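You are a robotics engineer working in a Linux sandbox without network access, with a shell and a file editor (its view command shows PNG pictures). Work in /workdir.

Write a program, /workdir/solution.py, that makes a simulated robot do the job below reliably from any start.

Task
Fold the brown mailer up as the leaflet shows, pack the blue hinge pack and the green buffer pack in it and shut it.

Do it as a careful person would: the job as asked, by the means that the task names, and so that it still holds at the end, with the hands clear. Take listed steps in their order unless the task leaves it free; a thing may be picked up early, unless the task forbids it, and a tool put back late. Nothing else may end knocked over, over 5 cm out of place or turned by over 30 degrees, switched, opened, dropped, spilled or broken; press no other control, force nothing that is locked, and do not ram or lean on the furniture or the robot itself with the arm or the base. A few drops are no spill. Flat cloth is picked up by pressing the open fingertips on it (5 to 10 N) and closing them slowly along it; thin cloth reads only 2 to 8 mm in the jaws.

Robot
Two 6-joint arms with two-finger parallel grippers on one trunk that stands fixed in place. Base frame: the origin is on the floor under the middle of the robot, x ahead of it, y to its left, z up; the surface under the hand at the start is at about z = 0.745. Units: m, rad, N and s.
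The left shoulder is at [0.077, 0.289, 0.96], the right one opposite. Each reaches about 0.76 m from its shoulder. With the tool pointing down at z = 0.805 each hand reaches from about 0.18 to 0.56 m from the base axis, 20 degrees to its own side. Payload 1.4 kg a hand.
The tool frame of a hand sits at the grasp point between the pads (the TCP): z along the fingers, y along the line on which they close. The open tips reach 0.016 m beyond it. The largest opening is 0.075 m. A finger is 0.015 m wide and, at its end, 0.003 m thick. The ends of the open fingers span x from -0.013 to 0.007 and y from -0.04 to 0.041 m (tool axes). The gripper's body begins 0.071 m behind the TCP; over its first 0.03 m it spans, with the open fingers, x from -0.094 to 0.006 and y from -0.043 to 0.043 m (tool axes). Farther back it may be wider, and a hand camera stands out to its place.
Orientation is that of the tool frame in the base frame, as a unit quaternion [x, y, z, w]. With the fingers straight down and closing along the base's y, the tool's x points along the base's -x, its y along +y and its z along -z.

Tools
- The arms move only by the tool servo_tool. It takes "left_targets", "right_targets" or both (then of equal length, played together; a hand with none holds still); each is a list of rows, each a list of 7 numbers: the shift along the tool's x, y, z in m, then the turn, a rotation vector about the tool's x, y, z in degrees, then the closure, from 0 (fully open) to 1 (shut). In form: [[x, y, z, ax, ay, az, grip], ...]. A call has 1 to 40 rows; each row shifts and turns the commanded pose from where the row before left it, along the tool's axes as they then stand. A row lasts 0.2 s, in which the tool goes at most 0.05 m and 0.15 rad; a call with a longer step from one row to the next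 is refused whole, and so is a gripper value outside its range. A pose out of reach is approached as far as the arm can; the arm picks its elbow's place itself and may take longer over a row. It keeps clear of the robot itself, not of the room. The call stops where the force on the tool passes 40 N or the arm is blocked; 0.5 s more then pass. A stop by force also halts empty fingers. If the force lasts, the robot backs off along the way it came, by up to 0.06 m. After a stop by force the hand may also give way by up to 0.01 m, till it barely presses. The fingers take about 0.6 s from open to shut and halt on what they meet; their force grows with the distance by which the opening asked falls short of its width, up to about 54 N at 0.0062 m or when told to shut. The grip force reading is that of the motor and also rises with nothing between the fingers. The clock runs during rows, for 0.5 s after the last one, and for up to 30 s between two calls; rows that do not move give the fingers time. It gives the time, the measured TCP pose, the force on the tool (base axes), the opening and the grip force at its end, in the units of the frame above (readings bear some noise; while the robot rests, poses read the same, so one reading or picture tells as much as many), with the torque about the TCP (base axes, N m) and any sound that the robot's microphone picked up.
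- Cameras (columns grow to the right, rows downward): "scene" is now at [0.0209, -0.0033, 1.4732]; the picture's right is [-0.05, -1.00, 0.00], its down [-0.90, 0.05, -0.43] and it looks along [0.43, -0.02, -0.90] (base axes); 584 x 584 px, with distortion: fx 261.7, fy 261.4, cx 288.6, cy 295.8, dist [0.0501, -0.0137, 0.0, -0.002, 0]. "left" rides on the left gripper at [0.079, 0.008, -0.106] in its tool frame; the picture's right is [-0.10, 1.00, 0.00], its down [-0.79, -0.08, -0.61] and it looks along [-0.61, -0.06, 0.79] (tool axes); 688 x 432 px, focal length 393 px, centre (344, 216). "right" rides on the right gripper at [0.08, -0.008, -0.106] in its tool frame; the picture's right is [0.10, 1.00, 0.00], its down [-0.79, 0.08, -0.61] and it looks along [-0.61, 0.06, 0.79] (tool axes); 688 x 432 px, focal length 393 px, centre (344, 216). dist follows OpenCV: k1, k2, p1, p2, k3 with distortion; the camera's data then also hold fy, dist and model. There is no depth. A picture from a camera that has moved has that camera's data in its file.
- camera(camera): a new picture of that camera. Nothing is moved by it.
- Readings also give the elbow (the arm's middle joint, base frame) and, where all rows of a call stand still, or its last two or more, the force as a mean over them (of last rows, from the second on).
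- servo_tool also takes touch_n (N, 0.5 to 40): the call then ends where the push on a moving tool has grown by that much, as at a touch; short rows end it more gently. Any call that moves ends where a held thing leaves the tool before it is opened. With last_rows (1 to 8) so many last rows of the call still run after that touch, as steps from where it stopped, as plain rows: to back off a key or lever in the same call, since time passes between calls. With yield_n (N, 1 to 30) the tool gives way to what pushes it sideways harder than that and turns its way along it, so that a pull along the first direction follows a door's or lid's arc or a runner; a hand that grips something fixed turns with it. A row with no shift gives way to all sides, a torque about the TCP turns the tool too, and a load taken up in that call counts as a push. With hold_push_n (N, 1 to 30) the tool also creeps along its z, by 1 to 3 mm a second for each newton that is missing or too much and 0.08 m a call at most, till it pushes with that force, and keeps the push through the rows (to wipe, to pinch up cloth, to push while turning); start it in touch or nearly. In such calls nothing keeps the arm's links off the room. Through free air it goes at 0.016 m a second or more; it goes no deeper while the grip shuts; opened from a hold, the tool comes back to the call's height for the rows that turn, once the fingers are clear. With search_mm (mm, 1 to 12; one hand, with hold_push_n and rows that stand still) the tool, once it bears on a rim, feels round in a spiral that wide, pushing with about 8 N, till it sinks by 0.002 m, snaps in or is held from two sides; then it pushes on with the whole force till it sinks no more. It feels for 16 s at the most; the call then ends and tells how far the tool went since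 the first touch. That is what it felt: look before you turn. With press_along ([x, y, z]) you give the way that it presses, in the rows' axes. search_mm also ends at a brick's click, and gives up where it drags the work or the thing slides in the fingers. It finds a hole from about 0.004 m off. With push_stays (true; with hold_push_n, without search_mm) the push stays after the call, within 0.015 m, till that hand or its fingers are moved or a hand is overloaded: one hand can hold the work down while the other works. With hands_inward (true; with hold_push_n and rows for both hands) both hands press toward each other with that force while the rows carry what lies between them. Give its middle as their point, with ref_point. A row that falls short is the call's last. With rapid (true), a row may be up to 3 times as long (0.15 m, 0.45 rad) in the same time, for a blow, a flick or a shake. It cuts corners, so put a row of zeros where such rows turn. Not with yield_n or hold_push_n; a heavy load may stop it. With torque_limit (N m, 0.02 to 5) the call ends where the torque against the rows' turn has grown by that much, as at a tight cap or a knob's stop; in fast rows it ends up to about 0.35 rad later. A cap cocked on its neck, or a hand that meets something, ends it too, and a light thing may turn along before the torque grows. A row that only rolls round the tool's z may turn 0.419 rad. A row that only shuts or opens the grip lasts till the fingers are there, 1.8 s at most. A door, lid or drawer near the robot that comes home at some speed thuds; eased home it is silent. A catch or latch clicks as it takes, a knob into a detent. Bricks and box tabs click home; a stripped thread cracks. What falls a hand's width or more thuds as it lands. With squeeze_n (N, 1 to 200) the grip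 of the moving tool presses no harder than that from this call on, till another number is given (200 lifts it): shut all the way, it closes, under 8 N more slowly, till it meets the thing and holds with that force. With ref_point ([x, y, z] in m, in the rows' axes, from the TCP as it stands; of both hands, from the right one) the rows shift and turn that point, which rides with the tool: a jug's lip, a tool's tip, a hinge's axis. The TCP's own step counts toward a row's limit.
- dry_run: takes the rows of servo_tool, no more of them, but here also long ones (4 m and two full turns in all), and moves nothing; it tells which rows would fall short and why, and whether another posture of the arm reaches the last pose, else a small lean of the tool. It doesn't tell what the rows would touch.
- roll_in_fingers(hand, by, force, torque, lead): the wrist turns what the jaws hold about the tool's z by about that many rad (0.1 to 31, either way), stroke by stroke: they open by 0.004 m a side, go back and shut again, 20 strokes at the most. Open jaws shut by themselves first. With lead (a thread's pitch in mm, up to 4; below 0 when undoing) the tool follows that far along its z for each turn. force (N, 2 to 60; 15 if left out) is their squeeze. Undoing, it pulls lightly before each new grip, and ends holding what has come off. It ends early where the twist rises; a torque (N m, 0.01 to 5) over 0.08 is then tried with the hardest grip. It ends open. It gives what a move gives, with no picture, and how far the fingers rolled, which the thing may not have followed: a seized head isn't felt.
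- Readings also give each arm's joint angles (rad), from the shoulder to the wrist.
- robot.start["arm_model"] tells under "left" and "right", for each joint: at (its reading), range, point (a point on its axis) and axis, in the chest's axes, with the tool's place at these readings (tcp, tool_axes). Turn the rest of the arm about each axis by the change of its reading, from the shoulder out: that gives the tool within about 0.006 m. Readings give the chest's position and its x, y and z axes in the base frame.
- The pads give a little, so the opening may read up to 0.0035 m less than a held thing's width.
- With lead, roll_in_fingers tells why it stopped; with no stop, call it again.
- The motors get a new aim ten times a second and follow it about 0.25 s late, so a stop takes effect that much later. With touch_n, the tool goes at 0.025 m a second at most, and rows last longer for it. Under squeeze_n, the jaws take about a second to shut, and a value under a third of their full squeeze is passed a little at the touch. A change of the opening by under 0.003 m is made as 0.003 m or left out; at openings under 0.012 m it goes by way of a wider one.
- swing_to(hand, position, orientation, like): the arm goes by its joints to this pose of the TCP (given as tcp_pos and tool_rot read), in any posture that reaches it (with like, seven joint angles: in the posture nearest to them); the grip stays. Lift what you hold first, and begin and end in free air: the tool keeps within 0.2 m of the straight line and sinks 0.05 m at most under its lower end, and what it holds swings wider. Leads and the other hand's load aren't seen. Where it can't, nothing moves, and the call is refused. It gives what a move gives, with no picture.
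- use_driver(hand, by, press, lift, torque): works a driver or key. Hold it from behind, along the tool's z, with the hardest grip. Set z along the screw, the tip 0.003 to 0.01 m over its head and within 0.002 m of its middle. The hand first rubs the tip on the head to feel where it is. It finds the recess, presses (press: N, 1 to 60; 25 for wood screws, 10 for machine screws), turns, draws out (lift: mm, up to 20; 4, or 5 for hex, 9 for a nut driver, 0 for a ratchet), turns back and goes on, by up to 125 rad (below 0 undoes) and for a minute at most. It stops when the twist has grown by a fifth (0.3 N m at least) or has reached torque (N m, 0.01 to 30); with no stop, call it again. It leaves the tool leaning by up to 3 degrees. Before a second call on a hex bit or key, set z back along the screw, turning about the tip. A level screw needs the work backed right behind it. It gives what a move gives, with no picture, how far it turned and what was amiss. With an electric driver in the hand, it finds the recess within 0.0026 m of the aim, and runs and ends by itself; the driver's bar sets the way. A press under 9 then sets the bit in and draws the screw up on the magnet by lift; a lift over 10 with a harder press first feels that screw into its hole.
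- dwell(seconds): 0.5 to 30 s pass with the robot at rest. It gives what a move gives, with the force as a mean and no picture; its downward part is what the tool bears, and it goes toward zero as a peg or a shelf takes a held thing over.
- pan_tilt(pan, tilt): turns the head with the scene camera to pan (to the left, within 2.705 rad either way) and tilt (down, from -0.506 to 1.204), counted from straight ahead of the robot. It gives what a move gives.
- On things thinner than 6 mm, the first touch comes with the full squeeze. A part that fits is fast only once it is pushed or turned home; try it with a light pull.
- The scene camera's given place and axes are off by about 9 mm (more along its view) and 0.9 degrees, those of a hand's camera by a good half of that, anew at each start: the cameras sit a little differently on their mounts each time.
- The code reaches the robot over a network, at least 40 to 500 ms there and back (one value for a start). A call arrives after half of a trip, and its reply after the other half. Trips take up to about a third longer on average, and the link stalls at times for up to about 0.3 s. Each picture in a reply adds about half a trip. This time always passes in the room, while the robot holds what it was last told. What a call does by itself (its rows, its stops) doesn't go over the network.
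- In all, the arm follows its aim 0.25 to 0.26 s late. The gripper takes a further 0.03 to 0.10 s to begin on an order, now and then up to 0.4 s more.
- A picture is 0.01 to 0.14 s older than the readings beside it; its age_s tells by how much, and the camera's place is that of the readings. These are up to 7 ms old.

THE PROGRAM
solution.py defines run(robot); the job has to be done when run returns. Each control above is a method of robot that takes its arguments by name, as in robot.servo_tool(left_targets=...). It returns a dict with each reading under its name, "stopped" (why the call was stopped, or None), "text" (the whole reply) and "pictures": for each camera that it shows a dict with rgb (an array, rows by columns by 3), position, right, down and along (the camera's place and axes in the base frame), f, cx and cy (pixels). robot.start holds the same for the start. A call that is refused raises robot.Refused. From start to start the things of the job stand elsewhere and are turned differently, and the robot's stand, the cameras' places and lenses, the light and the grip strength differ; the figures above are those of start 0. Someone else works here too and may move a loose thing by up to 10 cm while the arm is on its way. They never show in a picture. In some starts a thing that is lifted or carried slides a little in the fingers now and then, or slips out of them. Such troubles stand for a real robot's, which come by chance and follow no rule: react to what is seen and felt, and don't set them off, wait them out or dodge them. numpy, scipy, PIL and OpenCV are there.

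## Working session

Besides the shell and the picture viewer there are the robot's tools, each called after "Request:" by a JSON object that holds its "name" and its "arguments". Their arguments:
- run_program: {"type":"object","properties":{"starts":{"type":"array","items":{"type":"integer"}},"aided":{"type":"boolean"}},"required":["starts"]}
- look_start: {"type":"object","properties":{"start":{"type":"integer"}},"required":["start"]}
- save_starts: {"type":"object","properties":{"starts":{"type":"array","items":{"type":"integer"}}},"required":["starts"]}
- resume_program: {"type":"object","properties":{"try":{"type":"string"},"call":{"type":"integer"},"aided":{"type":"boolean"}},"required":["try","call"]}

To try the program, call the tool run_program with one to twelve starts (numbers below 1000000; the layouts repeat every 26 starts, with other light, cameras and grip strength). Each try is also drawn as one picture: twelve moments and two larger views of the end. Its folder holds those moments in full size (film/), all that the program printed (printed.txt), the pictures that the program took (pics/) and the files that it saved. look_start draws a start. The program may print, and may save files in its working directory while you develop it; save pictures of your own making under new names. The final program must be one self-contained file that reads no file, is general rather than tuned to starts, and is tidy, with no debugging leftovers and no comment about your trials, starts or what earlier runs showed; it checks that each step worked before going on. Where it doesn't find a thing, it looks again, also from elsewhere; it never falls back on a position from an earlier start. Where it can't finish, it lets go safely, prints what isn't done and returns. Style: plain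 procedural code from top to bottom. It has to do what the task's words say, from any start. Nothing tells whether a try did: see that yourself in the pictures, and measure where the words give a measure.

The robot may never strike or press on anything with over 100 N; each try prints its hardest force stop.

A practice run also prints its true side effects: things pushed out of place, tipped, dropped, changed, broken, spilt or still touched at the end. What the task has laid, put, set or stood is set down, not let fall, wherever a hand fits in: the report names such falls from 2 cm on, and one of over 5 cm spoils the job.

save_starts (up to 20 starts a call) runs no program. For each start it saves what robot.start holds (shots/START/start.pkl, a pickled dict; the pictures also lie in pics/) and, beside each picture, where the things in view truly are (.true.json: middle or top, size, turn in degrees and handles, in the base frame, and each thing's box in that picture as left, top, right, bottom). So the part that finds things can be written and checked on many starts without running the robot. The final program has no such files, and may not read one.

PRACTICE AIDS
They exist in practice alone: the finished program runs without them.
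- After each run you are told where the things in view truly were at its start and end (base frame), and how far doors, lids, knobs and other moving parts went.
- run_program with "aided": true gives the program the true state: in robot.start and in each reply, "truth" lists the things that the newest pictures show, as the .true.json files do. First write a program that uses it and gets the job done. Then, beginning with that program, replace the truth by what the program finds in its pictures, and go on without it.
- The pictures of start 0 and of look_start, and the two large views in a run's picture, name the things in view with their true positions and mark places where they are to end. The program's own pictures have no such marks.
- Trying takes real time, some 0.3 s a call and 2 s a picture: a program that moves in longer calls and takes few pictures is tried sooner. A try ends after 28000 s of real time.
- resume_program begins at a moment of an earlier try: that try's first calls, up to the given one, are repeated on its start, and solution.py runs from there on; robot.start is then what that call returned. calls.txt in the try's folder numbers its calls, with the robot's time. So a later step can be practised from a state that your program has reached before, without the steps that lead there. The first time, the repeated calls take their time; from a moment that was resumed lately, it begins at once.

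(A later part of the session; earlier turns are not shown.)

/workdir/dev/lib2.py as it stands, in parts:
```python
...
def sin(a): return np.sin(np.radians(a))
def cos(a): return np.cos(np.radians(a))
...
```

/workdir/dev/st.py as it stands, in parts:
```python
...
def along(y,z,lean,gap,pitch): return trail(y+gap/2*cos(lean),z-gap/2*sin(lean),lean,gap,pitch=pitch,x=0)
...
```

```bash
cd /workdir; cat dev/st.py; cat dev/e12.py; cat dev/e13.py; cat dev/build.py; cat dev/l.sh
```

```text
def wh(h): p=where(h)[0]; return p*[1,SIDE[h],1]
def whR(h): R=where(h)[1]; return R if h=='left' else MIR@R@MIR
def reach(h,way,**kw): go(h,way,**kw)
def stow(h):
    move(**{h:park(h)}); a=S.arm[h]; p,R=where(h); p0,R0=tip_of(h,a.q); e=np.linalg.norm(p-p0),np.degrees(np.linalg.norm(logr(R@R0.T)))
    if e[0]>5 or e[1]>1.5:
        print('  RESYNC',h,np.array(e)); a.q=joints(h); a.cmd=fk(h,a.q+LAG*a.way-SAG)[:2]; a.aim=where(h); move(**{h:park(h)})
def hold(h,x,y,R=att(-90,30),F=14,g=1):
    reach(h,[W((x,y,130),R,g),W((x,y,14))]); go(h,[W((x,y,3)),W((x,y,3),F=(0,0,-F))],v=4)
def unhold(h):
    p=wh(h); go(h,[W(p),W(p+[0,10,130])]); stow(h)
def slot(sx,th,al,be,r,s,g=None,F=(0,0,0)):
    rho=V(sx*cos(th),0,sin(th)); u=V(0,1,0)*cos(al)+V(-sx*sin(th),0,cos(th))*sin(al); z=-(u*cos(be)+rho*sin(be)); x=u*sin(be)-rho*cos(be)
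    return W(V(sx*66.5,105,1.5)+rho*r+u*s,np.column_stack([x,np.cross(z,x),z]),g,F)
def flick(h,edge,az,r,turn=0,lean=20,over=25,rise=45):
    """edge: a point on the free edge; az: the way to the hinge. Returns P(d,z), the waypoint position for the working finger d mm in from the edge."""
    R=att(az,lean,turn); d=V(cos(az),sin(az),0); f=R[:,1]*37.5*np.sign(R[:,1]@d); P=lambda s,z:V(*edge,z)+d*s+f
    reach(h,[W(P(-4,max(50,wh(h)[2]-40)),R,0),W(P(-4,12))]); go(h,[W(P(-4,1)),W(P(-4,1),F=(0,0,-2.5))],v=4)
    z0=(wh(h)-f)[2]
    go(h,[W(P(-2,z0),F=(0,0,-2)),W(P(over,z0),F=(0,0,-1.5))],v=4); dwell(1)
    go(h,W(P(r-(r-over)*cos(rise),z0+r*sin(rise))),v=100,rapid=True); dwell(0.5)
    print('flick',h,edge,'z0 %.1f'%z0,'err',(where(h)[0]-S.arm[h].aim[0])); state()
    return P,z0
def dry(h,way):
    a=S.arm[h]; q=a.q; cp,cR=a.cmd; rows=[]
    for p,R,g,_ in M(h,way):
        q,e=solve(h,np.array(p,float),R,q); p,R,_=fk(h,q)
        rows.append([float(x) for x in np.r_[cR.T@(p-TIP*R[:,2]-cp+TIP*cR[:,2]),np.degrees(logr(cR.T@R)),g]]); cp,cR=p,R
    r=S.robot.dry_run(**{h+'_targets':rows}); return r['text'].replace('\n',' | '),np.round(e)
def two(way,**kw): return move(left=way,right=M('right',way),**kw)
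def shift(dx,dy=0,yaw=0): S.org=S.org+S.Rb@V(dx,dy,0)/1e3; S.Rb=S.Rb@rz(yaw); rebase()
def carried(w,k,dx,yaw): return W(rz(k*yaw)@w[0]+[k*dx,0,0],rz(k*yaw)@w[1])
LOW=np.array([(96,y,z) for y in (-20,20) for z in (-116,-146)]+[(x,y,-83) for x in (6,-94) for y in (-45,45)])
def ear_pose(th,al,dx=0,gap=10):
    p,R,_,_=slot(1,th,al,20,45,38); return W(p+[dx,0,max(0,gap-(LOW@R.T+p)[:,2].min())],R)
def back_wall(h,top=148):
    o=OTHER[h]; n=h[0]+'be'; hold(o,20,30)
    for k in range(5):
        locate(); P,z0=flick(h,(95,165),-90,60)
        if S.ang[n]>25: break
        go(h,[W(P(-15,45)),W(P(-15,70))])
    go(h,[W(P(60-50*cos(a)+(3 if a>50 else 0),2+50*sin(a))) for a in (50,65,80)]); dwell(1)
    go(h,[W(P(60-50*cos(a),2+50*sin(a))) for a in (60,45)]+[W(P(-10,50)),W(P(-15,80))],tag='ear free'); unhold(o)
    al=35; dx=320-S.org[0]*1e3
    if dx<-20:
        go(h,[slot(1,0,al,0,42,85,0.62),slot(1,0,al,0,42,38)]); go(h,W(g=1),tag='pinch')
        go(h,W(S.arm[h].aim[0]*[1,SIDE[h],1]+[dx,0,0]),v=12,tag='drag'); go(h,W(g=0.62)); shift(dx); state(); locate()
    else: go(h,slot(1,0,al,20,45,85,0.62))
    go(h,slot(1,0,al,20,45,38),tag='in'); go(h,W(g=1),tag='pinch'); dx=420-S.org[0]*1e3
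    go(h,[ear_pose(*t) for t in ((20,33,0),(45,25,0,20),(70,15,0,25),(90,5,dx/3,25),(110,0,dx*2/3,20),(130,-8,dx,22),(top,-18,dx,22))],v=10,w=4,tag='top'); shift(dx)
    dwell(28); state()
    go(h,[ear_pose(130,-8,0,22),ear_pose(110,0,0,20),ear_pose(90,5,0,20),ear_pose(75,12,0,15),ear_pose(58,20,0,10)],v=10,w=4,tag='tilted')
def wall(th,be,r,y,g=None,F=(0,0,0),d=(0,0,0)):
    p,R,g,F=slot(-1,th,0,be,r,y-105,g,F); return W(p+d,R,g,F)
def front_wall(h):
    o=OTHER[h]; shot('scene'); locate(); el=47; y=-30; r=34
    reach(h,[wall(el,90,r,y,0,d=(-45,0,110)),wall(el,90,r,y,d=(-45,0,12))]); go(h,wall(el,90,r,y,d=(0,0,8)),v=8,tag='around')
    go(h,W(g=1),tag='closed'); shot('scene')
    go(o,ear_pose(74,16,0,6),v=10,w=3,tag='lowered')
    p,Ro=S.arm[o].aim; go(o,W(g=0.7)); move(**{o:W(p-Ro[:,2]*70+[0,0,10])},tag='out'); stow(o)
    r=30; dx=408-S.org[0]*1e3; yaw=-np.degrees(logr(S.Rb)[2]); go(h,[carried(wall(a,90,r,y,d=(0,0,2)),k,dx,yaw*SIDE[h]) for a,k in ((60,0),(75,.3),(90,.7),(105,1))],v=10,w=4,tag='top'); shift(dx,0,yaw)
    go(h,[wall(a,90,r,y) for a in (85,58)],v=10,w=4,tag='back'); go(h,W(g=0.7)); go(h,wall(58,90,120,y)); state()
def press_front(h,top=146):
    o=OTHER[h]; hold(o,0,205,F=22); R=att(0,20,-90); y=-40
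    P=lambda a,r=50,F=0:W(V(-66.5-r*cos(a)-4.5*sin(a),y,1.5+r*sin(a)-4.5*cos(a)),R,1,V(sin(a),0,cos(a))*F)
    reach(h,[W((-135,y,100),R,1),W((-130,y,45))]); go(h,[P(a,F=a/45) for a in (30,45,60,80,100,120,135,top)],v=10,tag='pressed'); dwell(10); state()
    go(h,[P(130),P(110,55),P(80,60),W((-100,y,120))]); stow(h); unhold(o); shot('scene'); state()
def ear_push(sx,th,al,s=45,r=14,d=4.5):
    p=slot(sx,th,al,0,r,s)[0]; out=V(0,1,0)*sin(al)-V(-sx*sin(th),0,cos(th))*cos(al); k=np.interp(al,(50,110),(0,1))
    return W(p+d*out,att(-85+10*k,50,-20-25*k) if sx<0 else att(-90+30*k,50,45*k),1)
BRACE=att(-90,30,-90)
def brace(h): hold(h,0,42,BRACE,g=0.3)
def ear(h,sx,top=135,wait=3):
    th=S.ang['B' if sx>0 else 'F']; n=h[0]+('be' if sx>0 else 'fe')
    p,R,_,_=ear_push(sx,th,-20,56,18); reach(h,[W(p+[0,70,90],R,1),W(p+[0,35,10]),W(p)])
    go(h,[ear_push(sx,th,a,s,r) for a,s,r in ((0,50,16),(20,47,14),(40,45,14),(60,45,14),(80,45,14),(100,45,14),(120,45,16),(top,45,18))],v=12,tag='ear'); dwell(wait)
    go(h,[ear_push(sx,th,a,45,r) for a,r in ((120,16),(95,14),(65,14))]+[W(ear_push(sx,th,65)[0]+[0,50,40])],v=15)
    go(h,W(wh(h)+[0,20,60]),tag='free')
def ears(h):
    o=OTHER[h]; brace(o); ear(h,-1); ear(h,1); stow(h); unhold(o); shot('scene'); state()
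def jaws(inner,outer,pitch=25,x=-6):
    """The pose that has the two fingertips at these (y, z)."""
    a,b=V(*inner),V(*outer); d=b-a; gap=np.linalg.norm(d)
    return W(V(x,*(a+b)/2),rx(np.degrees(np.arctan2(d[1],d[0])))@att(0,pitch),max(0,1-gap/75))
def trail(y,z,lean,gap=75,**kw): return jaws((y-gap*cos(lean),z+gap*sin(lean)),(y,z),**kw)
def lead(y,z,lean,gap=75,**kw): return jaws((y,z),(y+gap*cos(lean),z-gap*sin(lean)),**kw)
def along(y,z,lean,gap,pitch): return trail(y+gap/2*cos(lean),z-gap/2*sin(lean),lean,gap,pitch=pitch,x=0)
def lift_chain(h):
    for k in range(5):
        P,z0=flick(h,(0,248),-90,110,rise=32)
        go(h,[trail(190,80,20,pitch=5),trail(160,98,25,pitch=15),trail(135,105,30,pitch=20)],tag='bent'); dwell(2)
        go(h,[trail(190,112,30,pitch=15),trail(275,112,35,pitch=10),along(255,92,45,60,10),along(205,50,48,60,10)],tag='around'); go(h,W(g=1),tag='pinch')
        if S.r[h+'_opening']>0.001: break
        go(h,[W(g=0.3),along(255,92,45,60,10)])
    go(h,[along(108+105*cos(a),1.5+105*sin(a),l,0,p) for a,l,p in ((35,42,10),(50,30,10),(70,14,10),(93,-6,10))],v=14,tag='raised'); dwell(5)
    go(h,[along(108+105*cos(a),1.5+105*sin(a),l,0,10) for a,l in ((75,10),(55,28))],v=14); go(h,W(g=0.5))
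    go(h,[along(205,145,28,37,10),lead(250,125,45,0),lead(250,70,55,0)],tag='clear')
def roll_chain(h):
    go(h,[lead(240,45,58,0),lead(200,34,60,0),lead(155,32,60,0)],tag='under')
    way=[lead(138,40,65,0),lead(122,45,70,0),trail(120,45,72,62),jaws((78,98),(114,45)),jaws((62,80),(111,42)),jaws((57,62),(111,36)),jaws((64,46),(111,30)),jaws((78,33),(112,25)),jaws((93,24),(115,23))]
    for w in way: go(h,w,v=10,w=4,tag='roll')
    go(h,W(g=1),tag='pinch')
def main(robot):
    init(robot); calibrated(); move(left=park('left'),right=park('right'))
    h='left' if S.org[1]<0 else 'right'; o=OTHER[h]
    back_wall(h); front_wall(o); locate(); press_front(o)
    locate(); ears('left'); locate(); ears('right'); locate()
    brace('right'); lift_chain('left'); roll_chain('left'); shot('scene'); go('left',W(g=0.6),tag='open'); go('left',W(wh('left')+[-40,0,90]),tag='up'); move(left=park('left')); shot('scene'); state()
def main(robot):
    init(robot,MODEL); calibrated('start2'); shot('scene'); locate(); state()
    brace('right'); lift_chain('left'); roll_chain('left'); shot('scene'); go('left',W(g=0.6),tag='open'); go('left',W(wh('left')+[-40,0,90]),tag='up'); move(left=park('left')); shot('scene'); state()
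import sys,glob,pickle
C={}
for f in sorted(glob.glob('/workdir/runs/*/cal.pkl')):
    b=open(f,'rb').read(); C[pickle.loads(b)['key']]=b; C[f.split('/')[-2].split('_')[1]]=b
src=''.join(open('/workdir/dev/%s.py'%n).read() for n in ['lib2','vis','cal']+sys.argv[1:])
am=pickle.load(open('/workdir/shots/0/start.pkl','rb'))['arm_model']
open('/workdir/solution.py','w').write(src+'CACHE=%r\nMODEL=pickle.loads(%r)\n'%(C,pickle.dumps(am)))
compile(src,'s','exec')
#!/bin/bash
# compact log: each move line joined with its state line
n=$(ls -d /workdir/runs/* | tail -1 | sed 's/.*runs.\([0-9]*\)_.*/\1/')
for d in /workdir/runs/${R:-$n}_*; do echo "== $d"; python3 - $d/log.txt "$@" <<'P'
import sys,re
L=open(sys.argv[1]).read().split('\n'); out=[]; last={}
for l in L:
    if l.startswith('     >>'):
        head,_,_=l.partition(' tilt '); m=re.match(r'.*box (\[.*\]) yaw (\S+) tilt (\S+) ?(.*)',l)
        cur=dict(x.replace('?','').split('=') for x in m[4].split()); cur['box']=' '.join('%.0f'%float(x) for x in m[1][1:-1].split()+[m[2],m[3]])
        ch=' '.join('%s=%s'%(k,cur.get(k,'0')) for k in sorted(set(cur)|set(last)) if cur.get(k,'0')!=last.get(k,'0') and (k=='box' or abs(float(cur.get(k,0))-float(last.get(k,0)))>1.5))
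        for k in set(cur)|set(last):
            if k=='box' or abs(float(cur.get(k,0))-float(last.get(k,0)))>1.5: last[k]=cur.get(k,'0')
        if ch and out: out[-1]+=' | '+ch
    elif l:
        l=re.sub(r'-?\d+\.\d*',lambda m:'%.0f'%float(m[0]),l) if l.startswith('#') else l
        out.append(re.sub(r'\s+',' ',l).replace('[ ','[').replace(' ]',']').replace(',','').replace('-0 ','0 '))
pat=sys.argv[2] if len(sys.argv)>2 else ''
i=next((i for i,l in enumerate(out) if re.search(pat,l)),0)
print('\n'.join(l[:230] for l in out[i:]))
P
done
```

```bash
cd /workdir; cat dev/vis.py; cat dev/cal.py; cat dev/viz.py; cat dev/chk.py; cat dev/reh.py
```

```text
# ---- the blank: name -> (parent, point on the hinge, hinge axis, outline); mm, lying flat
def both(p): return p+[(x,-y) for x,y in p[::-1]]
PANELS={'base':(None,(0,0),(0,0),both([(-66.5,108),(66.5,108)])),
 'F':('base',(-66.5,0),(0,1),both([(-134,105),(-66.5,105)])),'B':('base',(66.5,0),(0,-1),both([(66.5,105),(135,105)])),
 'Lid':('B',(135,0),(0,-1),both([(135,97),(263,97)])),'Tuck':('Lid',(263,0),(0,-1),both([(263,93),(303,93),(315,89),(322,81),(324,72)]))}
EAR=[(70,105),(70,161),(74,165),(117,165),(130,142),(132,105)]
for c,s in (('l',1),('r',-1)):
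    for n,par,y0,poly in (('fe','F',105,[(-x,y) for x,y in EAR]),('be','B',105,EAR),('O','base',108,[(-68,108),(-68,176),(68,176),(68,108)]),
        ('T',c+'O',176,[(-64,176),(-64,183),(64,183),(64,176)]),('I',c+'T',183,[(-64,183),(-61.5,248),(61.5,248),(64,183)]),
        ('W','Lid',97,[(136,97),(146,122),(160,136),(175,146),(187,152),(200,155),(238,155),(256,99),(256,97)])):
        PANELS[c+n]=(par,(0,s*y0),(s,0),[(x,s*y) for x,y in poly])
NAMES=list(PANELS); TABLE=745.
def outline_samples():
    planes,rows=[],[]
    for i,n in enumerate(NAMES):
        A=np.array(PANELS[n][3],float); D=np.roll(A,-1,0)-A; L=np.linalg.norm(D,axis=1); N=D[:,::-1]*[1,-1]/L[:,None]
        N*=np.sign(np.sum(N*(A-A.mean(0)),1))[:,None]; planes.append((N,np.sum(N*A,1)))
        rows+=[(i,*(a+d*(k+.5)/int(l/5)),0,*m,0) for a,d,l,m in zip(A,D,L,N) for k in range(int(l/5))]
    rows=np.array(rows); return planes,rows[:,0].astype(int),rows[:,1:4],rows[:,4:7]
PLANES,EDGE_ID,EDGE_P,EDGE_N=outline_samples()
def frames(box):
    T={}
    for n,(par,piv,ax,_) in PANELS.items():
        R,t=T[par] if par else (rz(box['yaw']),V(box['x'],box['y'],box['z']+1.5))
        r=rotv(V(*ax,0)*np.radians(box.get(n,0))); p=V(*piv,0); T[n]=(R@r,R@(p-r@p)+t)
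    return np.array([T[n][0] for n in NAMES]),np.array([T[n][1] for n in NAMES])
def cast(Rs,ts,origin,rays):
    hit=np.full(len(rays),-1); depth=np.full(len(rays),np.inf)
    for i,(R,t,(N,c)) in enumerate(zip(Rs,ts,PLANES)):
        o=(origin-t)@R; d=rays@R; k=(np.copysign(1.5,o[2])-o[2])/(d[:,2]+1e-12)
        on=(k>0)&(k<depth)&((o[:2]+k[:,None]*d[:,:2])@N.T<c+0.01).all(1); hit[on]=i; depth[on]=k[on]
    return hit,depth
def project(v,P,delta=np.zeros(6)):
    c=(P-v.pos-delta[:3])@(rotv(np.radians(delta[3:]))@v.R); z=np.where(c[...,2]>20,c[...,2],np.nan); x=c[...,0]/z; y=c[...,1]/z
    k1,k2,p1,p2,k3=v.dist; r2=x*x+y*y; d=np.where(r2<3,1+k1*r2+k2*r2*r2+k3*r2**3,np.nan)
    return np.nan_to_num(np.stack([v.K[0,0]*(x*d+2*p1*x*y+p2*(r2+2*x*x))+v.K[0,2],v.K[1,1]*(y*d+p1*(r2+2*y*y)+2*p2*x*y)+v.K[1,2]],-1),nan=-999)
def rays_of(v,uv):
    n=cv2.undistortPoints(np.array(uv,float).reshape(-1,1,2),v.K,v.dist).reshape(-1,2); return np.c_[n,np.ones(len(n))]@v.R.T
def pick(im,uv): return cv2.remap(im,uv[...,0].astype('float32'),uv[...,1].astype('float32'),cv2.INTER_LINEAR)
def view_of(p):
    im=cv2.GaussianBlur(p['rgb'].astype('float32'),(0,0),0.7); light=im.mean(2); level=np.percentile(light,80)
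    return SimpleNamespace(rgb=p['rgb'],light=light/level,warm=(im[...,0]-im[...,2])/level,pos=np.array(p['position'])*1e3,
        R=Rot.from_matrix(np.column_stack([p['right'],p['down'],p['along']])).as_matrix(),dist=np.array(p.get('dist',np.zeros(5)),float),
        K=np.array([[p['f'],0,p['cx']],[0,p.get('fy',p['f']),p['cy']],[0,0,1.]]))
def coarse(v,box,reach,turn):
    """Where the flat blank lies in a picture laid out on the table: (score, x, y, yaw)."""
    g=np.arange(-350-reach,351+reach,4.); X,Y=np.meshgrid(g+box['x'],g+box['y'],indexing='ij')
    uv=project(v,np.stack([X,Y,X*0+box['z']+3],-1)); light=pick(v.light,uv); seen=light>0.45
    w=pick(v.warm,uv)/np.maximum(light,0.45); lo,hi=np.percentile(w[seen],(15,90)); w=(np.clip((w-lo)/(hi-lo+1e-6),0,1)-0.5)*seen
    best=(-np.inf,)
    for yaw in box['yaw']+np.arange(-turn,turn+0.1,1.5):
        m=np.zeros((176,176),'uint8')
        for _,_,_,poly in PANELS.values(): cv2.fillPoly(m,[np.int32((np.array(poly)@rz(yaw)[:2,:2].T+350)[:,::-1]*4)],1,shift=4)
        s=cv2.matchTemplate(w.astype('float32'),2*m.astype('float32')-cv2.dilate(m,np.ones((17,17))),cv2.TM_CCORR); i,j=np.unravel_index(s.argmax(),s.shape)
        best=max(best,(s[i,j]/m.sum(),box['x']+4*i-reach,box['y']+4*j-reach,yaw))
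    return best
def edge_points(v,box,delta=np.zeros(6),k=slice(None)):
    Rs,ts=frames(box); R=Rs[EDGE_ID[k]]; P=np.einsum('nij,nj->ni',R,EDGE_P[k])+ts[EDGE_ID[k]]
    return P+1.5*R[:,:,2]*np.sign(np.sum((v.pos-P)*R[:,:,2],1))[:,None],R
def find_edges(v,box,reach):
    """Samples of the card's outline that the view shows, each with the shift (px) to the edge in the picture."""
    P,R=edge_points(v,box); N=np.einsum('nij,nj->ni',R,EDGE_N); uv=project(v,P); t=project(v,P+np.cross(N,R[:,:,2]))-uv
    n=t[:,::-1]*[1,-1]/(np.linalg.norm(t,axis=1)[:,None]+1e-9); n*=np.sign(np.sum((project(v,P+N)-uv)*n,1))[:,None]
    k=np.flatnonzero((uv>6).all(1)&(uv<np.array(v.light.shape[::-1])-7).all(1))
    if len(k)==0: return k,n[k],uv[k],np.zeros(0)
    Rs,ts=frames(box); gap=max(3,min(reach,8))
    hits=[cast(Rs,ts,v.pos,rays_of(v,uv[k]+s*n[k]))[0] for s in (-1,2,gap)]
    k=k[(hits[0]==EDGE_ID[k])&(hits[1]<0)&(hits[2]<0)]
    if len(k)==0: return k,n[k],uv[k],np.zeros(0)
    s=np.arange(-reach-7,reach+7.1,0.5); at=uv[k,None]+n[k,None]*s[:,None]; w=pick(v.warm,at); l=pick(v.light,at)
    e=(w[:,12:-16]-w[:,16:-12])*(np.maximum(l[:,22:-6],l[:,28:])>0.45)*(l[:,:-28]>0.45)
    j=e.argmax(1); i=np.arange(len(k)); c=np.clip(j,1,e.shape[1]-2); a,b,d=e[i,c-1],e[i,c],e[i,c+1]
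    shift=s[14+j]+0.5*np.clip((d-a)/(2*np.maximum(2*b-a-d,1e-6)),-.5,.5); good=e[i,j]>0.05
    return k[good],n[k][good],uv[k][good],shift[good]
def fit_camera(v,box,reaches=(24,16,10,6,4,3)):
    for reach in reaches:
        k,n,uv,shift=find_edges(v,box,reach)
        if len(k)<40: return None
        P=edge_points(v,box,k=k)[0]; J=np.column_stack([np.sum((project(v,P,d*0.01)-uv)*n,1)/0.01 for d in np.eye(6)]); x=np.zeros(6)
        for _ in range(10):
            r=shift-J@x; w=1/(1+(r/max(0.5,reach/6))**2); H=J.T@(J*w[:,None]); x=np.linalg.solve(H+np.diag([0.01]*3+[0.1]*3),J.T@(w*shift))
        v.pos=v.pos+x[:3]; v.R=rotv(np.radians(x[3:]))@v.R
    v.n=int(np.sum(np.abs(r)<1)); v.of=len(k)
    return H if v.n>max(40,0.6*len(k)) else None
def fingertips(views):
    light=np.percentile([v.light for v in views],85,axis=0); tips=[]
    for u0 in (180,390):
        crop=light[110:270,u0:u0+130]; up=cv2.resize(crop.astype('float32'),None,fx=4,fy=4)
        dark=up<(np.percentile(crop,3)+np.median(crop[:20]))/2
        _,lab=cv2.connectedComponents(dark.astype('uint8')); row=lab[-1][lab[-1]>0]
        r,c=np.nonzero(lab==np.bincount(row).argmax()); top=r<r.min()+10
        tips.append((u0+(c[top].mean()+.5)/4-.5,110+r.min()/4-.5))
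    return np.array(tips)
def camera_of(h,q,par,mount):
    p,R,_=fk(h,q+np.radians(par[:6]+par[6:12]*(q-QMID)))
    return p*1e3+R@(mount[0]+par[12:15]),R@rotv(np.radians(par[15:18]))@mount[1]
def adjust(shots,tips,x):
    """Least squares for both arms' joint errors, the cameras' mounts and the blank's place."""
    sigma=np.r_[np.tile([1.5,1.5,1.5,3,3,3]+[0.7]*6+[4]*3+[0.7]*3,2),10,10,0.7,1.0]
    def residuals(x):
        out=[x/sigma]; Rb=rz(x[39]); org=V(S.seen0['x'],S.seen0['y'],TABLE)
        for v in shots:
            i=18*HANDS.index(v.cam); pos,R=camera_of(v.cam,v.q,x[i:i+18],S.arm[v.cam].mount)
            e=v.weight@np.r_[v.pos-org-Rb.T@(pos-org-x[36:39]),np.degrees(logr(v.R@R.T@Rb))]; out.append(e/(1+e@e/(30 if len(shots)>6 else 1e9))**0.25)
        for h,(v,uv,gap) in tips.items():
            par=x[18*HANDS.index(h):]; m=S.arm[h].mount; c=SimpleNamespace(pos=m[0]+par[12:15],R=rotv(np.radians(par[15:18]))@m[1],K=v.K,dist=v.dist)
            out.append((project(c,np.array([[4,-gap/2-1.2,0],[4,gap/2+1.2,0]]))-uv).ravel()/0.7)
        return np.concatenate(out)
    for _ in range(4):
        r=residuals(x); J=np.column_stack([(residuals(x+d*0.01)-r)/0.01 for d in np.eye(40)]); x=x-np.linalg.lstsq(J,r,rcond=None)[0]
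    S.res=residuals(x)[40:]
    return x
def measure(v,box):
    """Finds the camera's place from the flat blank in its picture."""
    score,x,y,yaw=coarse(v,box,60,7.5); r=rz(box['yaw']-yaw)
    v.pos=r@(v.pos-V(x,y,0))+V(box['x'],box['y'],0); v.R=r@v.R; H=fit_camera(v,box)
    if H is None: return False
    J=fk(v.cam,v.q)[2]*V(1e3,1e3,1e3,57.3,57.3,57.3)[:,None] if v.cam in HANDS else np.zeros((6,6))
    C=4*np.linalg.inv(H+1e-4*np.eye(6))+J@J.T*0.0012**2+np.diag([0.3**2]*3+[0.04**2]*3)
    v.weight=np.linalg.cholesky(np.linalg.inv(C)).T
    return True
LOOKS=[((320,110,170),(0,0,0)),((350,50,100),(0,0,-30)),((340,130,130),(-90,30,0)),((370,170,160),(0,0,-90)),((430,130,120),(-90,15,-100)),((320,100,100),(-90,15,-70)),
       ((360,20,150),(-60,25,-20)),((420,170,90),(-90,45,-30)),((380,200,120),(0,25,-60)),((340,70,140),(0,10,20))]
def park(h): return W(S.Rb.T@(V(0.29,SIDE[h]*0.40,0.93)-S.org)*1e3,S.Rb.T@DOWN,0)
def look(cam):
    p=shot(cam); v=view_of(p); v.cam=cam
    if cam in HANDS:
        a=S.arm[cam]; v.q=joints(cam)-PLAY*a.way
        if not hasattr(a,'mount'):
            R=Rot.from_quat(S.r[cam+'_tool_rot']).as_matrix(); a.mount=(R.T@(v.pos-np.array(S.r[cam+'_tcp_pos'])*1e3)-[0,0,TIP*1e3],R.T@v.R); a.par=np.zeros(18)
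        v.pos,v.R=camera_of(cam,v.q,a.par,a.mount)
    elif hasattr(S,'scene'): v.pos,v.R=S.scene
    return v
def calibrate():
    move(left=park('left'),right=park('right'))
    scene=look('scene'); score,x,y,yaw=coarse(scene,dict(x=380,y=20,z=TABLE,yaw=0),160,9)
    box=S.seen0=dict(x=x,y=y,z=TABLE,yaw=0); print('coarse',score,x,y,yaw)
    S.org=V(x,y,TABLE)/1e3; rebase(); shots=[]; tips={}; est=np.zeros(40)
    for h in HANDS:
        own=[]; a=S.arm[h]
        for p,(az,lean,turn) in LOOKS:
            go(h,W(V(*p)-[x,0,0],att(az,lean,turn),0)); v=look(h); own.append(v)
            v.pos=rz(-est[39])@(v.pos-S.org*1e3-est[36:39])+S.org*1e3; v.R=rz(-est[39])@v.R; p0=v.pos.copy()
            ok=measure(v,box)
            if S.verbose or not ok: print(h,p,ok,getattr(v,'n',0),getattr(v,'of',0),v.pos-p0)
            if ok:
                shots.append(v)
                if len(own) in (1,3): est=adjust(shots,tips,est); a.par=est[18*HANDS.index(h):][:18]
        tips[h]=(v,fingertips(own),S.r[h+'_opening']*1e3); move(**{h:park(h)})
    est=adjust(shots,tips,est)
    for i,h in enumerate(HANDS):
        a=S.arm[h]; a.par=est[18*i:18*i+18]; a.off=np.radians(a.par[:6]); a.slope=np.radians(a.par[6:12]); print(h,a.par)
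    S.org=S.org+est[36:39]/1e3; S.Rb=rz(est[39]); rebase(); S.blank=dict(x=S.org[0]*1e3,y=S.org[1]*1e3,z=S.org[2]*1e3,yaw=est[39])
    print('blank',S.org*1e3,est[39].round(2),'true',S.box if hasattr(S,'box') else '','rms %.2f'%S.res[:-8].std(),'tips',S.res[-8:],len(shots))
    ok=measure(scene,S.blank); S.scene=(scene.pos,scene.R); print('scene',ok,scene.n,scene.of)
def key(): return '%.2f'%S.robot.start['pictures']['scene']['f']
def calibrated(name=None):
    name=name or key()
    if name in CACHE:
        c=pickle.loads(CACHE[name])
        for h in HANDS: a=S.arm[h]; a.par,a.mount=c[h]; a.off=np.radians(a.par[:6]); a.slope=np.radians(a.par[6:12])
        S.blank,S.scene,S.true0=c['blank'],c['scene'],c['true0']; S.org=V(S.blank['x'],S.blank['y'],S.blank['z'])/1e3; S.Rb=rz(S.blank['yaw']); rebase()
    else:
        S.verbose=False; calibrate(); S.true0=S.raw
        pickle.dump(dict({h:(S.arm[h].par,S.arm[h].mount) for h in HANDS},blank=S.blank,scene=S.scene,true0=S.true0,key=name),open('cal.pkl','wb'))
    S.verbose=False; record('cal')
import numpy as np,cv2,pickle,glob,sys
def rotv(v): return cv2.Rodrigues(np.asarray(v,float))[0]
def sym(p): return p+[(x,-y) for x,y in p[::-1]]
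PAN={'base':(None,(0,0),(0,0),sym([(-66.5,108),(66.5,108)])),
 'F':('base',(-66.5,0),(0,1),sym([(-134,105),(-66.5,105)])),'B':('base',(66.5,0),(0,-1),sym([(66.5,105),(135,105)])),
 'Lid':('B',(135,0),(0,-1),sym([(135,97),(263,97)])),'Tuck':('Lid',(263,0),(0,-1),sym([(263,93),(303,93),(315,89),(322,81),(324,72)]))}
for c,s in (('l',1),('r',-1)):
    m=lambda P:[(x,s*y) for x,y in P]; ear=[(70,105),(70,161),(74,165),(117,165),(130,142),(132,105)]
    PAN[c+'fe']=('F',(0,s*105),(s,0),m([(-x,y) for x,y in ear])); PAN[c+'be']=('B',(0,s*105),(s,0),m(ear))
    PAN[c+'O']=('base',(0,s*108),(s,0),m([(-68,108),(-68,176),(68,176),(68,108)])); PAN[c+'T']=(c+'O',(0,s*176),(s,0),m([(-64,176),(-64,183),(64,183),(64,176)]))
    PAN[c+'I']=(c+'T',(0,s*183),(s,0),m([(-64,183),(-61.5,248),(61.5,248),(64,183)]))
    PAN[c+'W']=('Lid',(0,s*97),(s,0),m([(136,97),(146,122),(160,136),(175,146),(187,152),(200,155),(238,155),(256,97)]))
def panels(ang):
    T={};out={}
    for n,(par,piv,ax,poly) in PAN.items():
        R,t=T[par] if par else (np.eye(3),np.array([0,0,1.5])); r=rotv(np.r_[ax,0]*np.radians(ang.get(n,0))); p=np.r_[piv,0.]
        T[n]=(R@r,R@(p-r@p)+t); out[n]=np.c_[poly,np.zeros(len(poly))]@T[n][0].T+T[n][1]
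    return out
def boxp(x,y,z): return np.array([(a,b,c) for a in x for b in y for c in z],float)
def cyl(a,b,r):
    d=np.array(b,float)-a; d/=np.linalg.norm(d); u=np.cross(d,[.3,.5,.8]); u/=np.linalg.norm(u); v=np.cross(d,u)
    return np.array([np.array(e)+r*(np.cos(t)*u+np.sin(t)*v) for e in (a,b) for t in np.arange(0,6.28,.52)])
def gripper(op):
    G=[]; L=[(0,-7,3),(-25,-25,8),(-45,-45,15),(-56,-62,20),(-66,-94,26),(-83,-94,27)]
    for s in (1,-1):
        for (z0,x0,t0),(z1,x1,t1) in zip(L,L[1:]): G.append(np.vstack([boxp((x0,6),(s*op/2,s*(op/2+t0)),(z0,)),boxp((x1,6),(s*op/2,s*(op/2+t1)),(z1,))]))
    return G+[boxp((-94,6),(-45,45),(-83,-103)),cyl((-44,0,-103),(-44,0,-210),30),boxp((-15,75),(-5,5),(-128,-136)),boxp((68,96),(-20,20),(-116,-146))]
def scene(H):
    O=[]; c,yaw,_=H['box']; R=H['Rb'].T@rotv([0,0,np.radians(yaw)]); t=H['Rb'].T@(c-H['org'])*1e3; t[2]=0
    for n,P in panels(H['ang']).items(): O.append((P@R.T+t,(90,150,200)))
    w=lambda P:(np.array(P)-H['org'])@H['Rb']*1e3
    for h,((p,Rh),op,(P,A)) in H['hand'].items():
        col=(200,90,40) if h=='left' else (60,60,200); P=w(P); A=A@H['Rb']
        O+=[(g@Rh.T+p,col) for g in gripper(op)]
        wc=p+Rh@[-44,0,-182]; d=(P[4]-wc)/np.linalg.norm(P[4]-wc)
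        O+=[(cyl(wc+d*30,wc+d*88,31),col),(cyl(P[3]-A[3]*35,P[3]+A[3]*35,31),col),(cyl(P[3],P[2],28),col)]
    O.append((w(boxp((0,.16),(-.35,.35),(.83,.866))),(90,90,90)))
    return O
VIEWS={'front':([0,-1,0],[0,0,-1]),'left':([-1,0,0],[0,0,-1]),'top':([0,-1,0],[-1,0,0])}
def draw(H,title='',k=0.9,Wd=480,Ht=330):
    O=scene(H); ims=[]
    for n,(r,d) in VIEWS.items():
        A=np.array([r,d],float); im=np.full((Ht,Wd,3),255,'uint8'); c=np.array([Wd/2,Ht-20 if n!='top' else Ht/2+20]); dep=np.cross(r,d)
        if n!='top': cv2.line(im,(0,Ht-20),(Wd,Ht-20),(0,0,0),1)
        for P,col in sorted(O,key=lambda o:-(o[0]@dep).mean()):
            hull=cv2.convexHull(((P@A.T*k+c)*8).astype('int32')); o=im.copy(); cv2.fillConvexPoly(o,hull,col,cv2.LINE_AA,3)
            im=cv2.addWeighted(o,.3,im,.7,0); cv2.polylines(im,[hull],True,tuple(int(x*.6) for x in col),1,cv2.LINE_AA,3)
        cv2.putText(im,title+' '+n,(4,14),0,.45,(0,0,0),1); cv2.rectangle(im,(0,0),(Wd-1,Ht-1),(0,0,0)); ims.append(im)
    return np.hstack(ims)
if __name__=='__main__':
    d=sorted(glob.glob('/workdir/runs/'+('' if sys.argv[1]=='last' else sys.argv[1])+'*'))[-1]; H=pickle.load(open(d+'/shots.pkl','rb'))['hist']
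    cv2.imwrite('/tmp/m.png',np.vstack([draw(H[int(i)],'#%s %s'%(i,H[int(i)]['tag'])) for i in sys.argv[2:]]))
import sys; sys.path.insert(0,'/workdir/dev')
import numpy as np, off, viz
from scipy.spatial import ConvexHull
def hulls(op):
    return [ConvexHull(g).equations for g in viz.gripper(op)]
def pan_pts():
    out={}
    import cv2
    for n,(_,_,_,poly) in viz.PAN.items():
        P=np.array(poly,float); pts=[]
        for a,b in zip(P,np.roll(P,-1,0)): pts+=[a+(b-a)*t for t in np.arange(0,1,2/np.linalg.norm(b-a))]
        for x in np.arange(P[:,0].min(),P[:,0].max(),4):
            for y in np.arange(P[:,1].min(),P[:,1].max(),4):
                if cv2.pointPolygonTest(P.astype('float32'),(float(x),float(y)),False)>0: pts.append((x,y))
        out[n]=np.c_[np.array(pts),np.zeros(len(pts))]
    return out
PTS=pan_pts()
def placed(ang):
    T={};out={}
    for n,(par,piv,ax,poly) in viz.PAN.items():
        R,t=T[par] if par else (np.eye(3),np.array([0,0,1.5])); r=viz.rotv(np.r_[ax,0]*np.radians(ang.get(n,0))); p=np.r_[piv,0.]
        T[n]=(R@r,R@(p-r@p)+t); out[n]=PTS[n]@T[n][0].T+T[n][1]
    return out
def clear(p,R,op,ang,lim=12):
    H=hulls(op); res={}
    for n,P in placed(ang).items():
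        Q=(P-p)@R; d=[(Q@E[:,:3].T+E[:,3]).max(1).min()-1.5 for E in H]; i=int(np.argmin(d))
        if d[i]<lim: res[n]='%.0f%s'%(d[i],(['tip','f1','f2','f3','f4']*2+['rail','motor','mnt','cam'])[i])
    return res
def parts(g,h,p,R,op,q):
    S=g['S']; P,A=g['fk'](h,q,True); P=(P-S.org)@S.Rb*1e3; A=A@S.Rb
    G=[x@R.T+p for x in viz.gripper(op)]; wc=p+R@[-44,0,-182]; d=(P[4]-wc)/np.linalg.norm(P[4]-wc)
    return G+[viz.cyl(wc+d*30,wc+d*88,31),viz.cyl(P[3]-A[3]*35,P[3]+A[3]*35,31),viz.cyl(P[3],P[2],28)]
def check(g,h,wps,angs=None,box=(375,0),yaw=0,show=True,labels=None,q0=None):
    S=g['S']; S.org=np.array([box[0],box[1],745])/1e3; S.Rb=g['rz'](yaw); q=g['QMID'].copy() if q0 is None else q0; op=75; worst=[0,0,999,999]; prev=None
    for i,w in enumerate(wps):
        p,R,gr,_=g['M'](h,w); p=np.array(p,float); op=op if gr is None else 75*(1-gr)
        if R is None: R=prev[1]
        if prev is None: prev=(p,g['DOWN'])
        for t in (.25,.5,.75,1): q,e=g['solve'](h,prev[0]+(p-prev[0])*t,prev[1]@g['rotv'](t*g['logr'](prev[1].T@R)),q)
        prev=(p,R); G=parts(g,h,p,R,op,q); z=[x[:,2].min() for x in G]
        Wd=np.vstack([np.vstack([x,(x[:,None]+x[None]).reshape(-1,3)/2]) for x in G])@S.Rb.T+S.org*1e3
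        d=np.maximum(np.maximum(Wd[:,0]-160,np.abs(Wd[:,2]-848)-18),np.abs(Wd[:,1])-350).min()
        worst=[max(worst[0],e[0]),max(worst[1],e[1]),min(worst[2],min(z[10:])),min(worst[3],d)]
        if show: print(labels[i] if labels else i,p.round(0),'err %.0f %.0f'%e,'q',np.degrees(q).round(0),'z fing %.0f body %.0f'%(min(z[:10]),min(z[10:])),'plate %.0f'%d,clear(p,R,op,angs[i]) if angs else '')
    return np.round(worst)
# offline rehearsal: runs steps with a perfect robot and reports the least distances (plate, other hand, table) per move call
import sys; sys.path.insert(0,'/workdir/dev')
import numpy as np, off, chk
from scipy.spatial import cKDTree
def dense(G): return np.vstack([np.vstack([x,(x[:,None]+x[None]).reshape(-1,3)/2]) if len(x)<17 else np.vstack([x[:13]*t+x[13:]*(1-t) for t in np.linspace(0,1,9)]) for x in G])
def rehearse(steps,box,yaw=0,ang={},mods=('lib2','vis','cal','st'),lim=(35,50,8)):
    g=off.lib(*mods); S=g['S']; S.org=np.array([*box,745])/1e3; S.Rb=g['rz'](yaw); g['rebase'](); S.ang=dict(ang); trace=[]
    for n in ('shot','locate','state','record'): g[n]=lambda *a,**k:None
    g['move'](left=g['park']('left'),right=g['park']('right'))
    solve0=g['solve']; move0=g['move']
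    def solve(h,p,R,q):
        q,e=solve0(h,p,R,q); trace.append((h,q,e)); return q,e
    def move(**kw):
        trace.clear(); q0={h:S.arm[h].q for h in g['HANDS']}; op={h:75*(1-S.arm[h].grip) for h in g['HANDS']}; g['print']=lambda *a:None; r=move0(**kw); w=[999,999,999,0,0]; at=None
        for h,q,e in trace[::2]+trace[-1:]:
            q0[h]=q; C={k:chk.parts(g,k,*g['tip_of'](k,q0[k]),min(op[k],75*(1-S.arm[k].grip)),q0[k]) for k in g['HANDS']}; A=dense(C[h]); Wd=A@S.Rb.T+S.org*1e3
            d=np.linalg.norm(np.maximum(0,np.c_[Wd[:,0]-160,np.abs(Wd[:,2]-848)-18,np.abs(Wd[:,1])-350]),axis=1).min()
            hh=cKDTree(dense(C[g['OTHER'][h]])).query(A)[0].min(); z=min(x[:,2].min() for x in C[h][10:])
            w=[min(w[0],d),min(w[1],hh),min(w[2],z),max(w[3],e[0]),max(w[4],e[1])]
        if w[0]<lim[0] or w[1]<lim[1] or w[2]<lim[2] or w[3]>2 or w[4]>3: print(box,sys._getframe(2).f_code.co_name,kw.get('tag',''),h,S.arm[h].aim[0].round(),'plate %.0f hands %.0f table %.0f ik %.0f %.0f'%tuple(w))
        return r
    g['solve']=solve; g['move']=move; exec(steps,g)
```

View /workdir/start0/pics/000_scene.png

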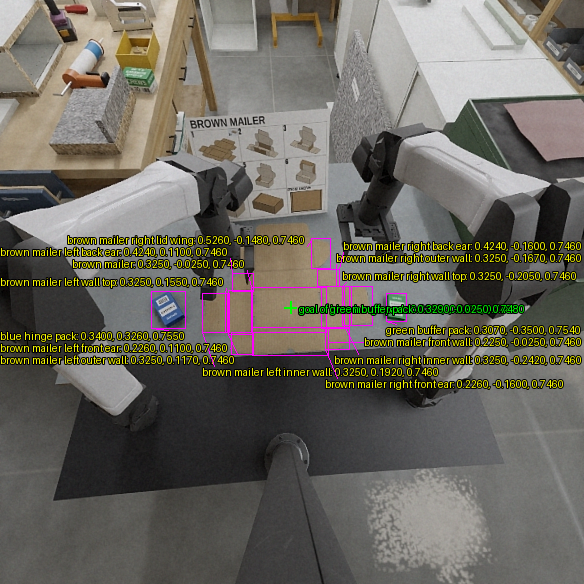

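```bash
cd /workdir; python3 - <<'E'
s=open('dev/st.py').read()
s=s.replace("((35,42,10),(50,30,10),(70,14,10),(93,-6,10))","((35,42,12),(50,30,20),(70,14,25),(93,-6,25))")
s=s.replace("along(108+105*cos(a),1.5+105*sin(a),l,0,10) for a,l in ((75,10),(55,28))","along(108+105*cos(a),1.5+105*sin(a),l,0,p) for a,l,p in ((75,10,25),(55,28,20))")
open('dev/st.py','w').write(s)
E
python3 dev/build.py st e13
```

```text
(no output)
```

Request:
{"name": "resume_program", "arguments": {"try": "032_start2", "call": 79, "aided": true}}

```text
start 2: the program ran to its end; ended at 343 s after 45 calls; force stops 0; side effects: spares mailer is still touched; picture: runs/033_start2/film.png
truly, at the start (base frame, m): brown mailer middle [0.375, -0.025, 0.746], turned -90.0 degrees; blue hinge pack middle [0.44, 0.312, 0.755], turned 83.0 degrees; brown mailer inside top [0.379, -0.025, 0.748], turned -90.0 degrees; green buffer pack middle [0.389, -0.379, 0.754], turned -79.0 degrees; brown mailer left front ear middle [0.276, 0.11, 0.746], turned to -0.0 degrees (shut 90.0, open 0.0); brown mailer right front ear middle [0.276, -0.16, 0.746], turned to -0.0 degrees (shut 90.0, open 0.0); brown mailer front wall middle [0.275, -0.025, 0.746], turned to 0.0 degrees (shut 90.0, open 0.0); brown mailer left outer wall middle [0.375, 0.117, 0.746], turned to 0.0 degrees (shut 90.0, open 0.0); brown mailer right outer wall middle [0.375, -0.167, 0.746], turned to 0.0 degrees (shut 90.0, open 0.0); brown mailer right wall top middle [0.375, -0.205, 0.746], turned to 0.0 degrees (shut 90.0, open 0.0); brown mailer left wall top middle [0.375, 0.155, 0.746], turned to 0.0 degrees (shut 90.0, open 0.0); brown mailer right inner wall middle [0.375, -0.242, 0.746], turned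 to 0.0 degrees (shut 90.0, open 0.0); brown mailer left inner wall middle [0.375, 0.192, 0.746], turned to 0.0 degrees (shut 90.0, open 0.0); brown mailer right back ear middle [0.474, -0.16, 0.746], turned to 0.0 degrees (shut 90.0, open 0.0); brown mailer left back ear middle [0.474, 0.11, 0.746], turned to 0.0 degrees (shut 90.0, open 0.0); brown mailer back wall middle [0.476, -0.025, 0.746], turned to -0.0 degrees (shut 90.0, open 0.0)
truly, at the end (base frame, m): brown mailer middle [0.403, -0.026, 0.746], turned -90.0 degrees; blue hinge pack middle [0.439, 0.317, 0.755], turned 82.0 degrees; brown mailer inside top [0.407, -0.026, 0.748], turned -90.0 degrees; green buffer pack middle [0.389, -0.379, 0.754], turned -79.0 degrees; brown mailer right front ear middle [0.356, -0.141, 0.786], turned to 71.4 degrees (shut 90.0, open 0.0); brown mailer right back ear middle [0.451, -0.139, 0.786], turned to 74.3 degrees (shut 90.0, open 0.0); brown mailer right outer wall middle [0.404, -0.169, 0.747], turned to 0.5 degrees (shut 90.0, open 0.0); brown mailer front wall middle [0.328, -0.027, 0.779], turned to 74.8 degrees (shut 90.0, open 0.0); brown mailer back wall middle [0.478, -0.026, 0.779], turned to 74.9 degrees (shut 90.0, open 0.0); brown mailer right wall top middle [0.405, -0.206, 0.747], turned to 0.3 degrees (shut 90.0, open 0.0); brown mailer lid middle [0.504, -0.025, 0.875], turned to -0.0 degrees (shut 90.0, open 0.0); brown mailer right inner wall middle [0.405, -0.243, 0.748], turned to 0.2 degrees (shut 90.0, open 0.0); brown mailer right lid wing middle [0.506, -0.148, 0.876], turned to 0.0 degrees (shut 90.0, open 0.0); brown mailer left front ear middle [0.355, 0.086, 0.786], turned to 74.7 degrees (shut 90.0, open 0.0); brown mailer left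 back ear middle [0.449, 0.087, 0.786], turned to 74.7 degrees (shut 90.0, open 0.0); brown mailer left outer wall middle [0.402, 0.104, 0.772], turned to 49.4 degrees (shut 90.0, open 0.0)
truly, parts that move: brown mailer left front ear turns from 90 (shut) to 0 (open) degrees: -0 at the start, -2.8 to 123.3 on the way, 74.7 at the end; brown mailer right front ear turns from 90 (shut) to 0 (open) degrees: -0 at the start, -2.8 to 126.8 on the way, 71.4 at the end; brown mailer front wall turns from 90 (shut) to 0 (open) degrees: 0 at the start, 0 to 136.6 on the way, 74.8 at the end; brown mailer left outer wall turns from 90 (shut) to 0 (open) degrees: 0 at the start, -0.1 to 93.9 on the way, 49.4 at the end; brown mailer right outer wall turns from 90 (shut) to 0 (open) degrees: 0 at the start, 0 to 1 on the way, 0.5 at the end; brown mailer right wall top turns from 90 (shut) to 0 (open) degrees: 0 at the start, 0 to 0.3 on the way, 0.3 at the end; brown mailer left wall top turns from 90 (shut) to 0 (open) degrees: 0 at the start, -0.3 to 64.2 on the way, 24.5 at the end; brown mailer right inner wall turns from 90 (shut) to 0 (open) degrees: 0 at the start, 0 to 0.3 on the way, 0.2 at the end
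```

```bash
cd /workdir; dev/l.sh
```

```text
== /workdir/runs/033_start2
flick left (0 248) z0 -0.3 err [2.3 22.6 -1.2] | B=74 F=75 lI=11 lO=14 lT=12
#10 bent t=270 l at [-2 107 125] err [4 5 1] 1 F [2 -1 1] op 74 | lO=0 lT=7
#12 around t=276 l at [2 211 49] err [2 6 -1] 1 F [1 0 0] op 60 | lI=-2
#13 pinch t=277 l at [1 210 48] err [1 5 -2] 1 F [0 -1 1] op 0
flick left (0 248) z0 -0.1 err [2.7 15.2 -0.6] | lI=9 lO=13 lT=23
#21 bent t=290 l at [2 115 125] err [8 13 1] 2 F [2 2 2] op 75 | F=72 lI=12 lO=51 lT=33 lbe=75 lfe=74
#23 around t=296 l at [2 211 49] err [2 6 -1] 1 F [1 0 1] op 60 | lI=1 lO=23 lT=15 lbe=73 lfe=70
#24 pinch t=297 l at [2 209 50] err [2 4 -0] 1 F [1 1 1] op 2 | box=-0 1 0 0 0 lI=5 lO=17 lT=19
#25 raised t=302 l at [1 136 108] err [1 33 1] 6 F [0 5 5] op 2 | B=72 box=-1 2 0 1 0 lI=9 lO=63 lT=23 lbe=79 lfe=79
#29 clear t=314 l at [-5 255 68] err [1 5 -2] 1 F [1 0 2] op 0 | box=1 3 0 0 0 lO=33 lT=17 lbe=73 lfe=70
#30 under t=316 l at [-4 176 34] err [2 21 2] 4 F [-2 6 4] op 0 | lI=25 lO=26 lT=64
#31 roll t=317 l at [-4 170 42] err [2 32 2] 6 F [-2 6 5] op 0 | lI=18 lO=34
#32 roll t=318 l at [-3 163 50] err [3 41 5] 8 F [-3 8 6] op 0 | lI=15 lO=42 lT=62
#33 roll t=322 l at [-4 116 72] err [2 5 -2] 2 F [-1 0 2] op 62 | lI=10 lO=78 lT=34 lbe=85 lfe=85
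#34 roll t=325 l at [0 102 74] err [6 6 2] 1 F [0 1 -1] op 65 | lI=12 lO=86 lT=43 lbe=88 lfe=88
#35 roll t=326 l at [0 90 68] err [6 3 8] 1 F [-1 2 2] op 62 | lI=27 lO=93 lbe=102 lfe=102
#36 roll t=328 l at [2 85 59] err [8 1 10] 2 F [-3 4 6] op 59 | lI=56 lT=34
#37 roll t=329 l at [2 89 56] err [8 1 18] 2 F [-4 4 11] op 48 | lI=86 lT=20 lbe=95 lfe=95
#38 roll t=330 l at [3 93 56] err [9 -2 27] 3 F [-8 8 17] op 40 | lI=101 lO=91 lT=11 lbe=91 lfe=91
#39 roll t=331 l at [3 93 59] err [9 -11 35] 6 F [-8 9 20] op 38 | lI=104
#40 pinch t=336 l at [3 95 58] err [9 -9 34] 4 F [-9 5 19] op 33 | B=74 F=74 box=2 3 0 0 0 lI=110
#42 open t=337 l at [4 96 58] err [10 -8 35] 4 F [-8 4 18] op 33 | lI=108 lT=14
 STOP stopped in row 5 (left hand): the held thing left the tool; the commanded pose is now the measured one
#43 up t=339 l at [-21 101 109] err [0 0 0] 0 F [-1 0 1] op 30 | box=-1 5 0 1 0 lI=64 lO=49 lT=24 lbe=75 lfe=75
```

```bash
cd /workdir; python3 dev/viz.py last 25 30 33 36 38; ls runs/033_start2 runs/033_start2/film runs/033_start2/pics
```

```text
runs/033_start2:
calls.txt
film
film.png
log.txt
pics
printed.txt
shots.pkl
solution.py

runs/033_start2/film:
00_0s.png
01_21s.png
02_40s.png
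03_95s.png
04_113s.png
05_139s.png
06_167s.png
07_200s.png
08_238s.png
09_277s.png
10_326s.png
11_343s.png

runs/033_start2/pics:
105_scene.json
105_scene.png
106_scene.json
106_scene.png
151_scene.json
151_scene.png
155_scene.json
155_scene.png
```

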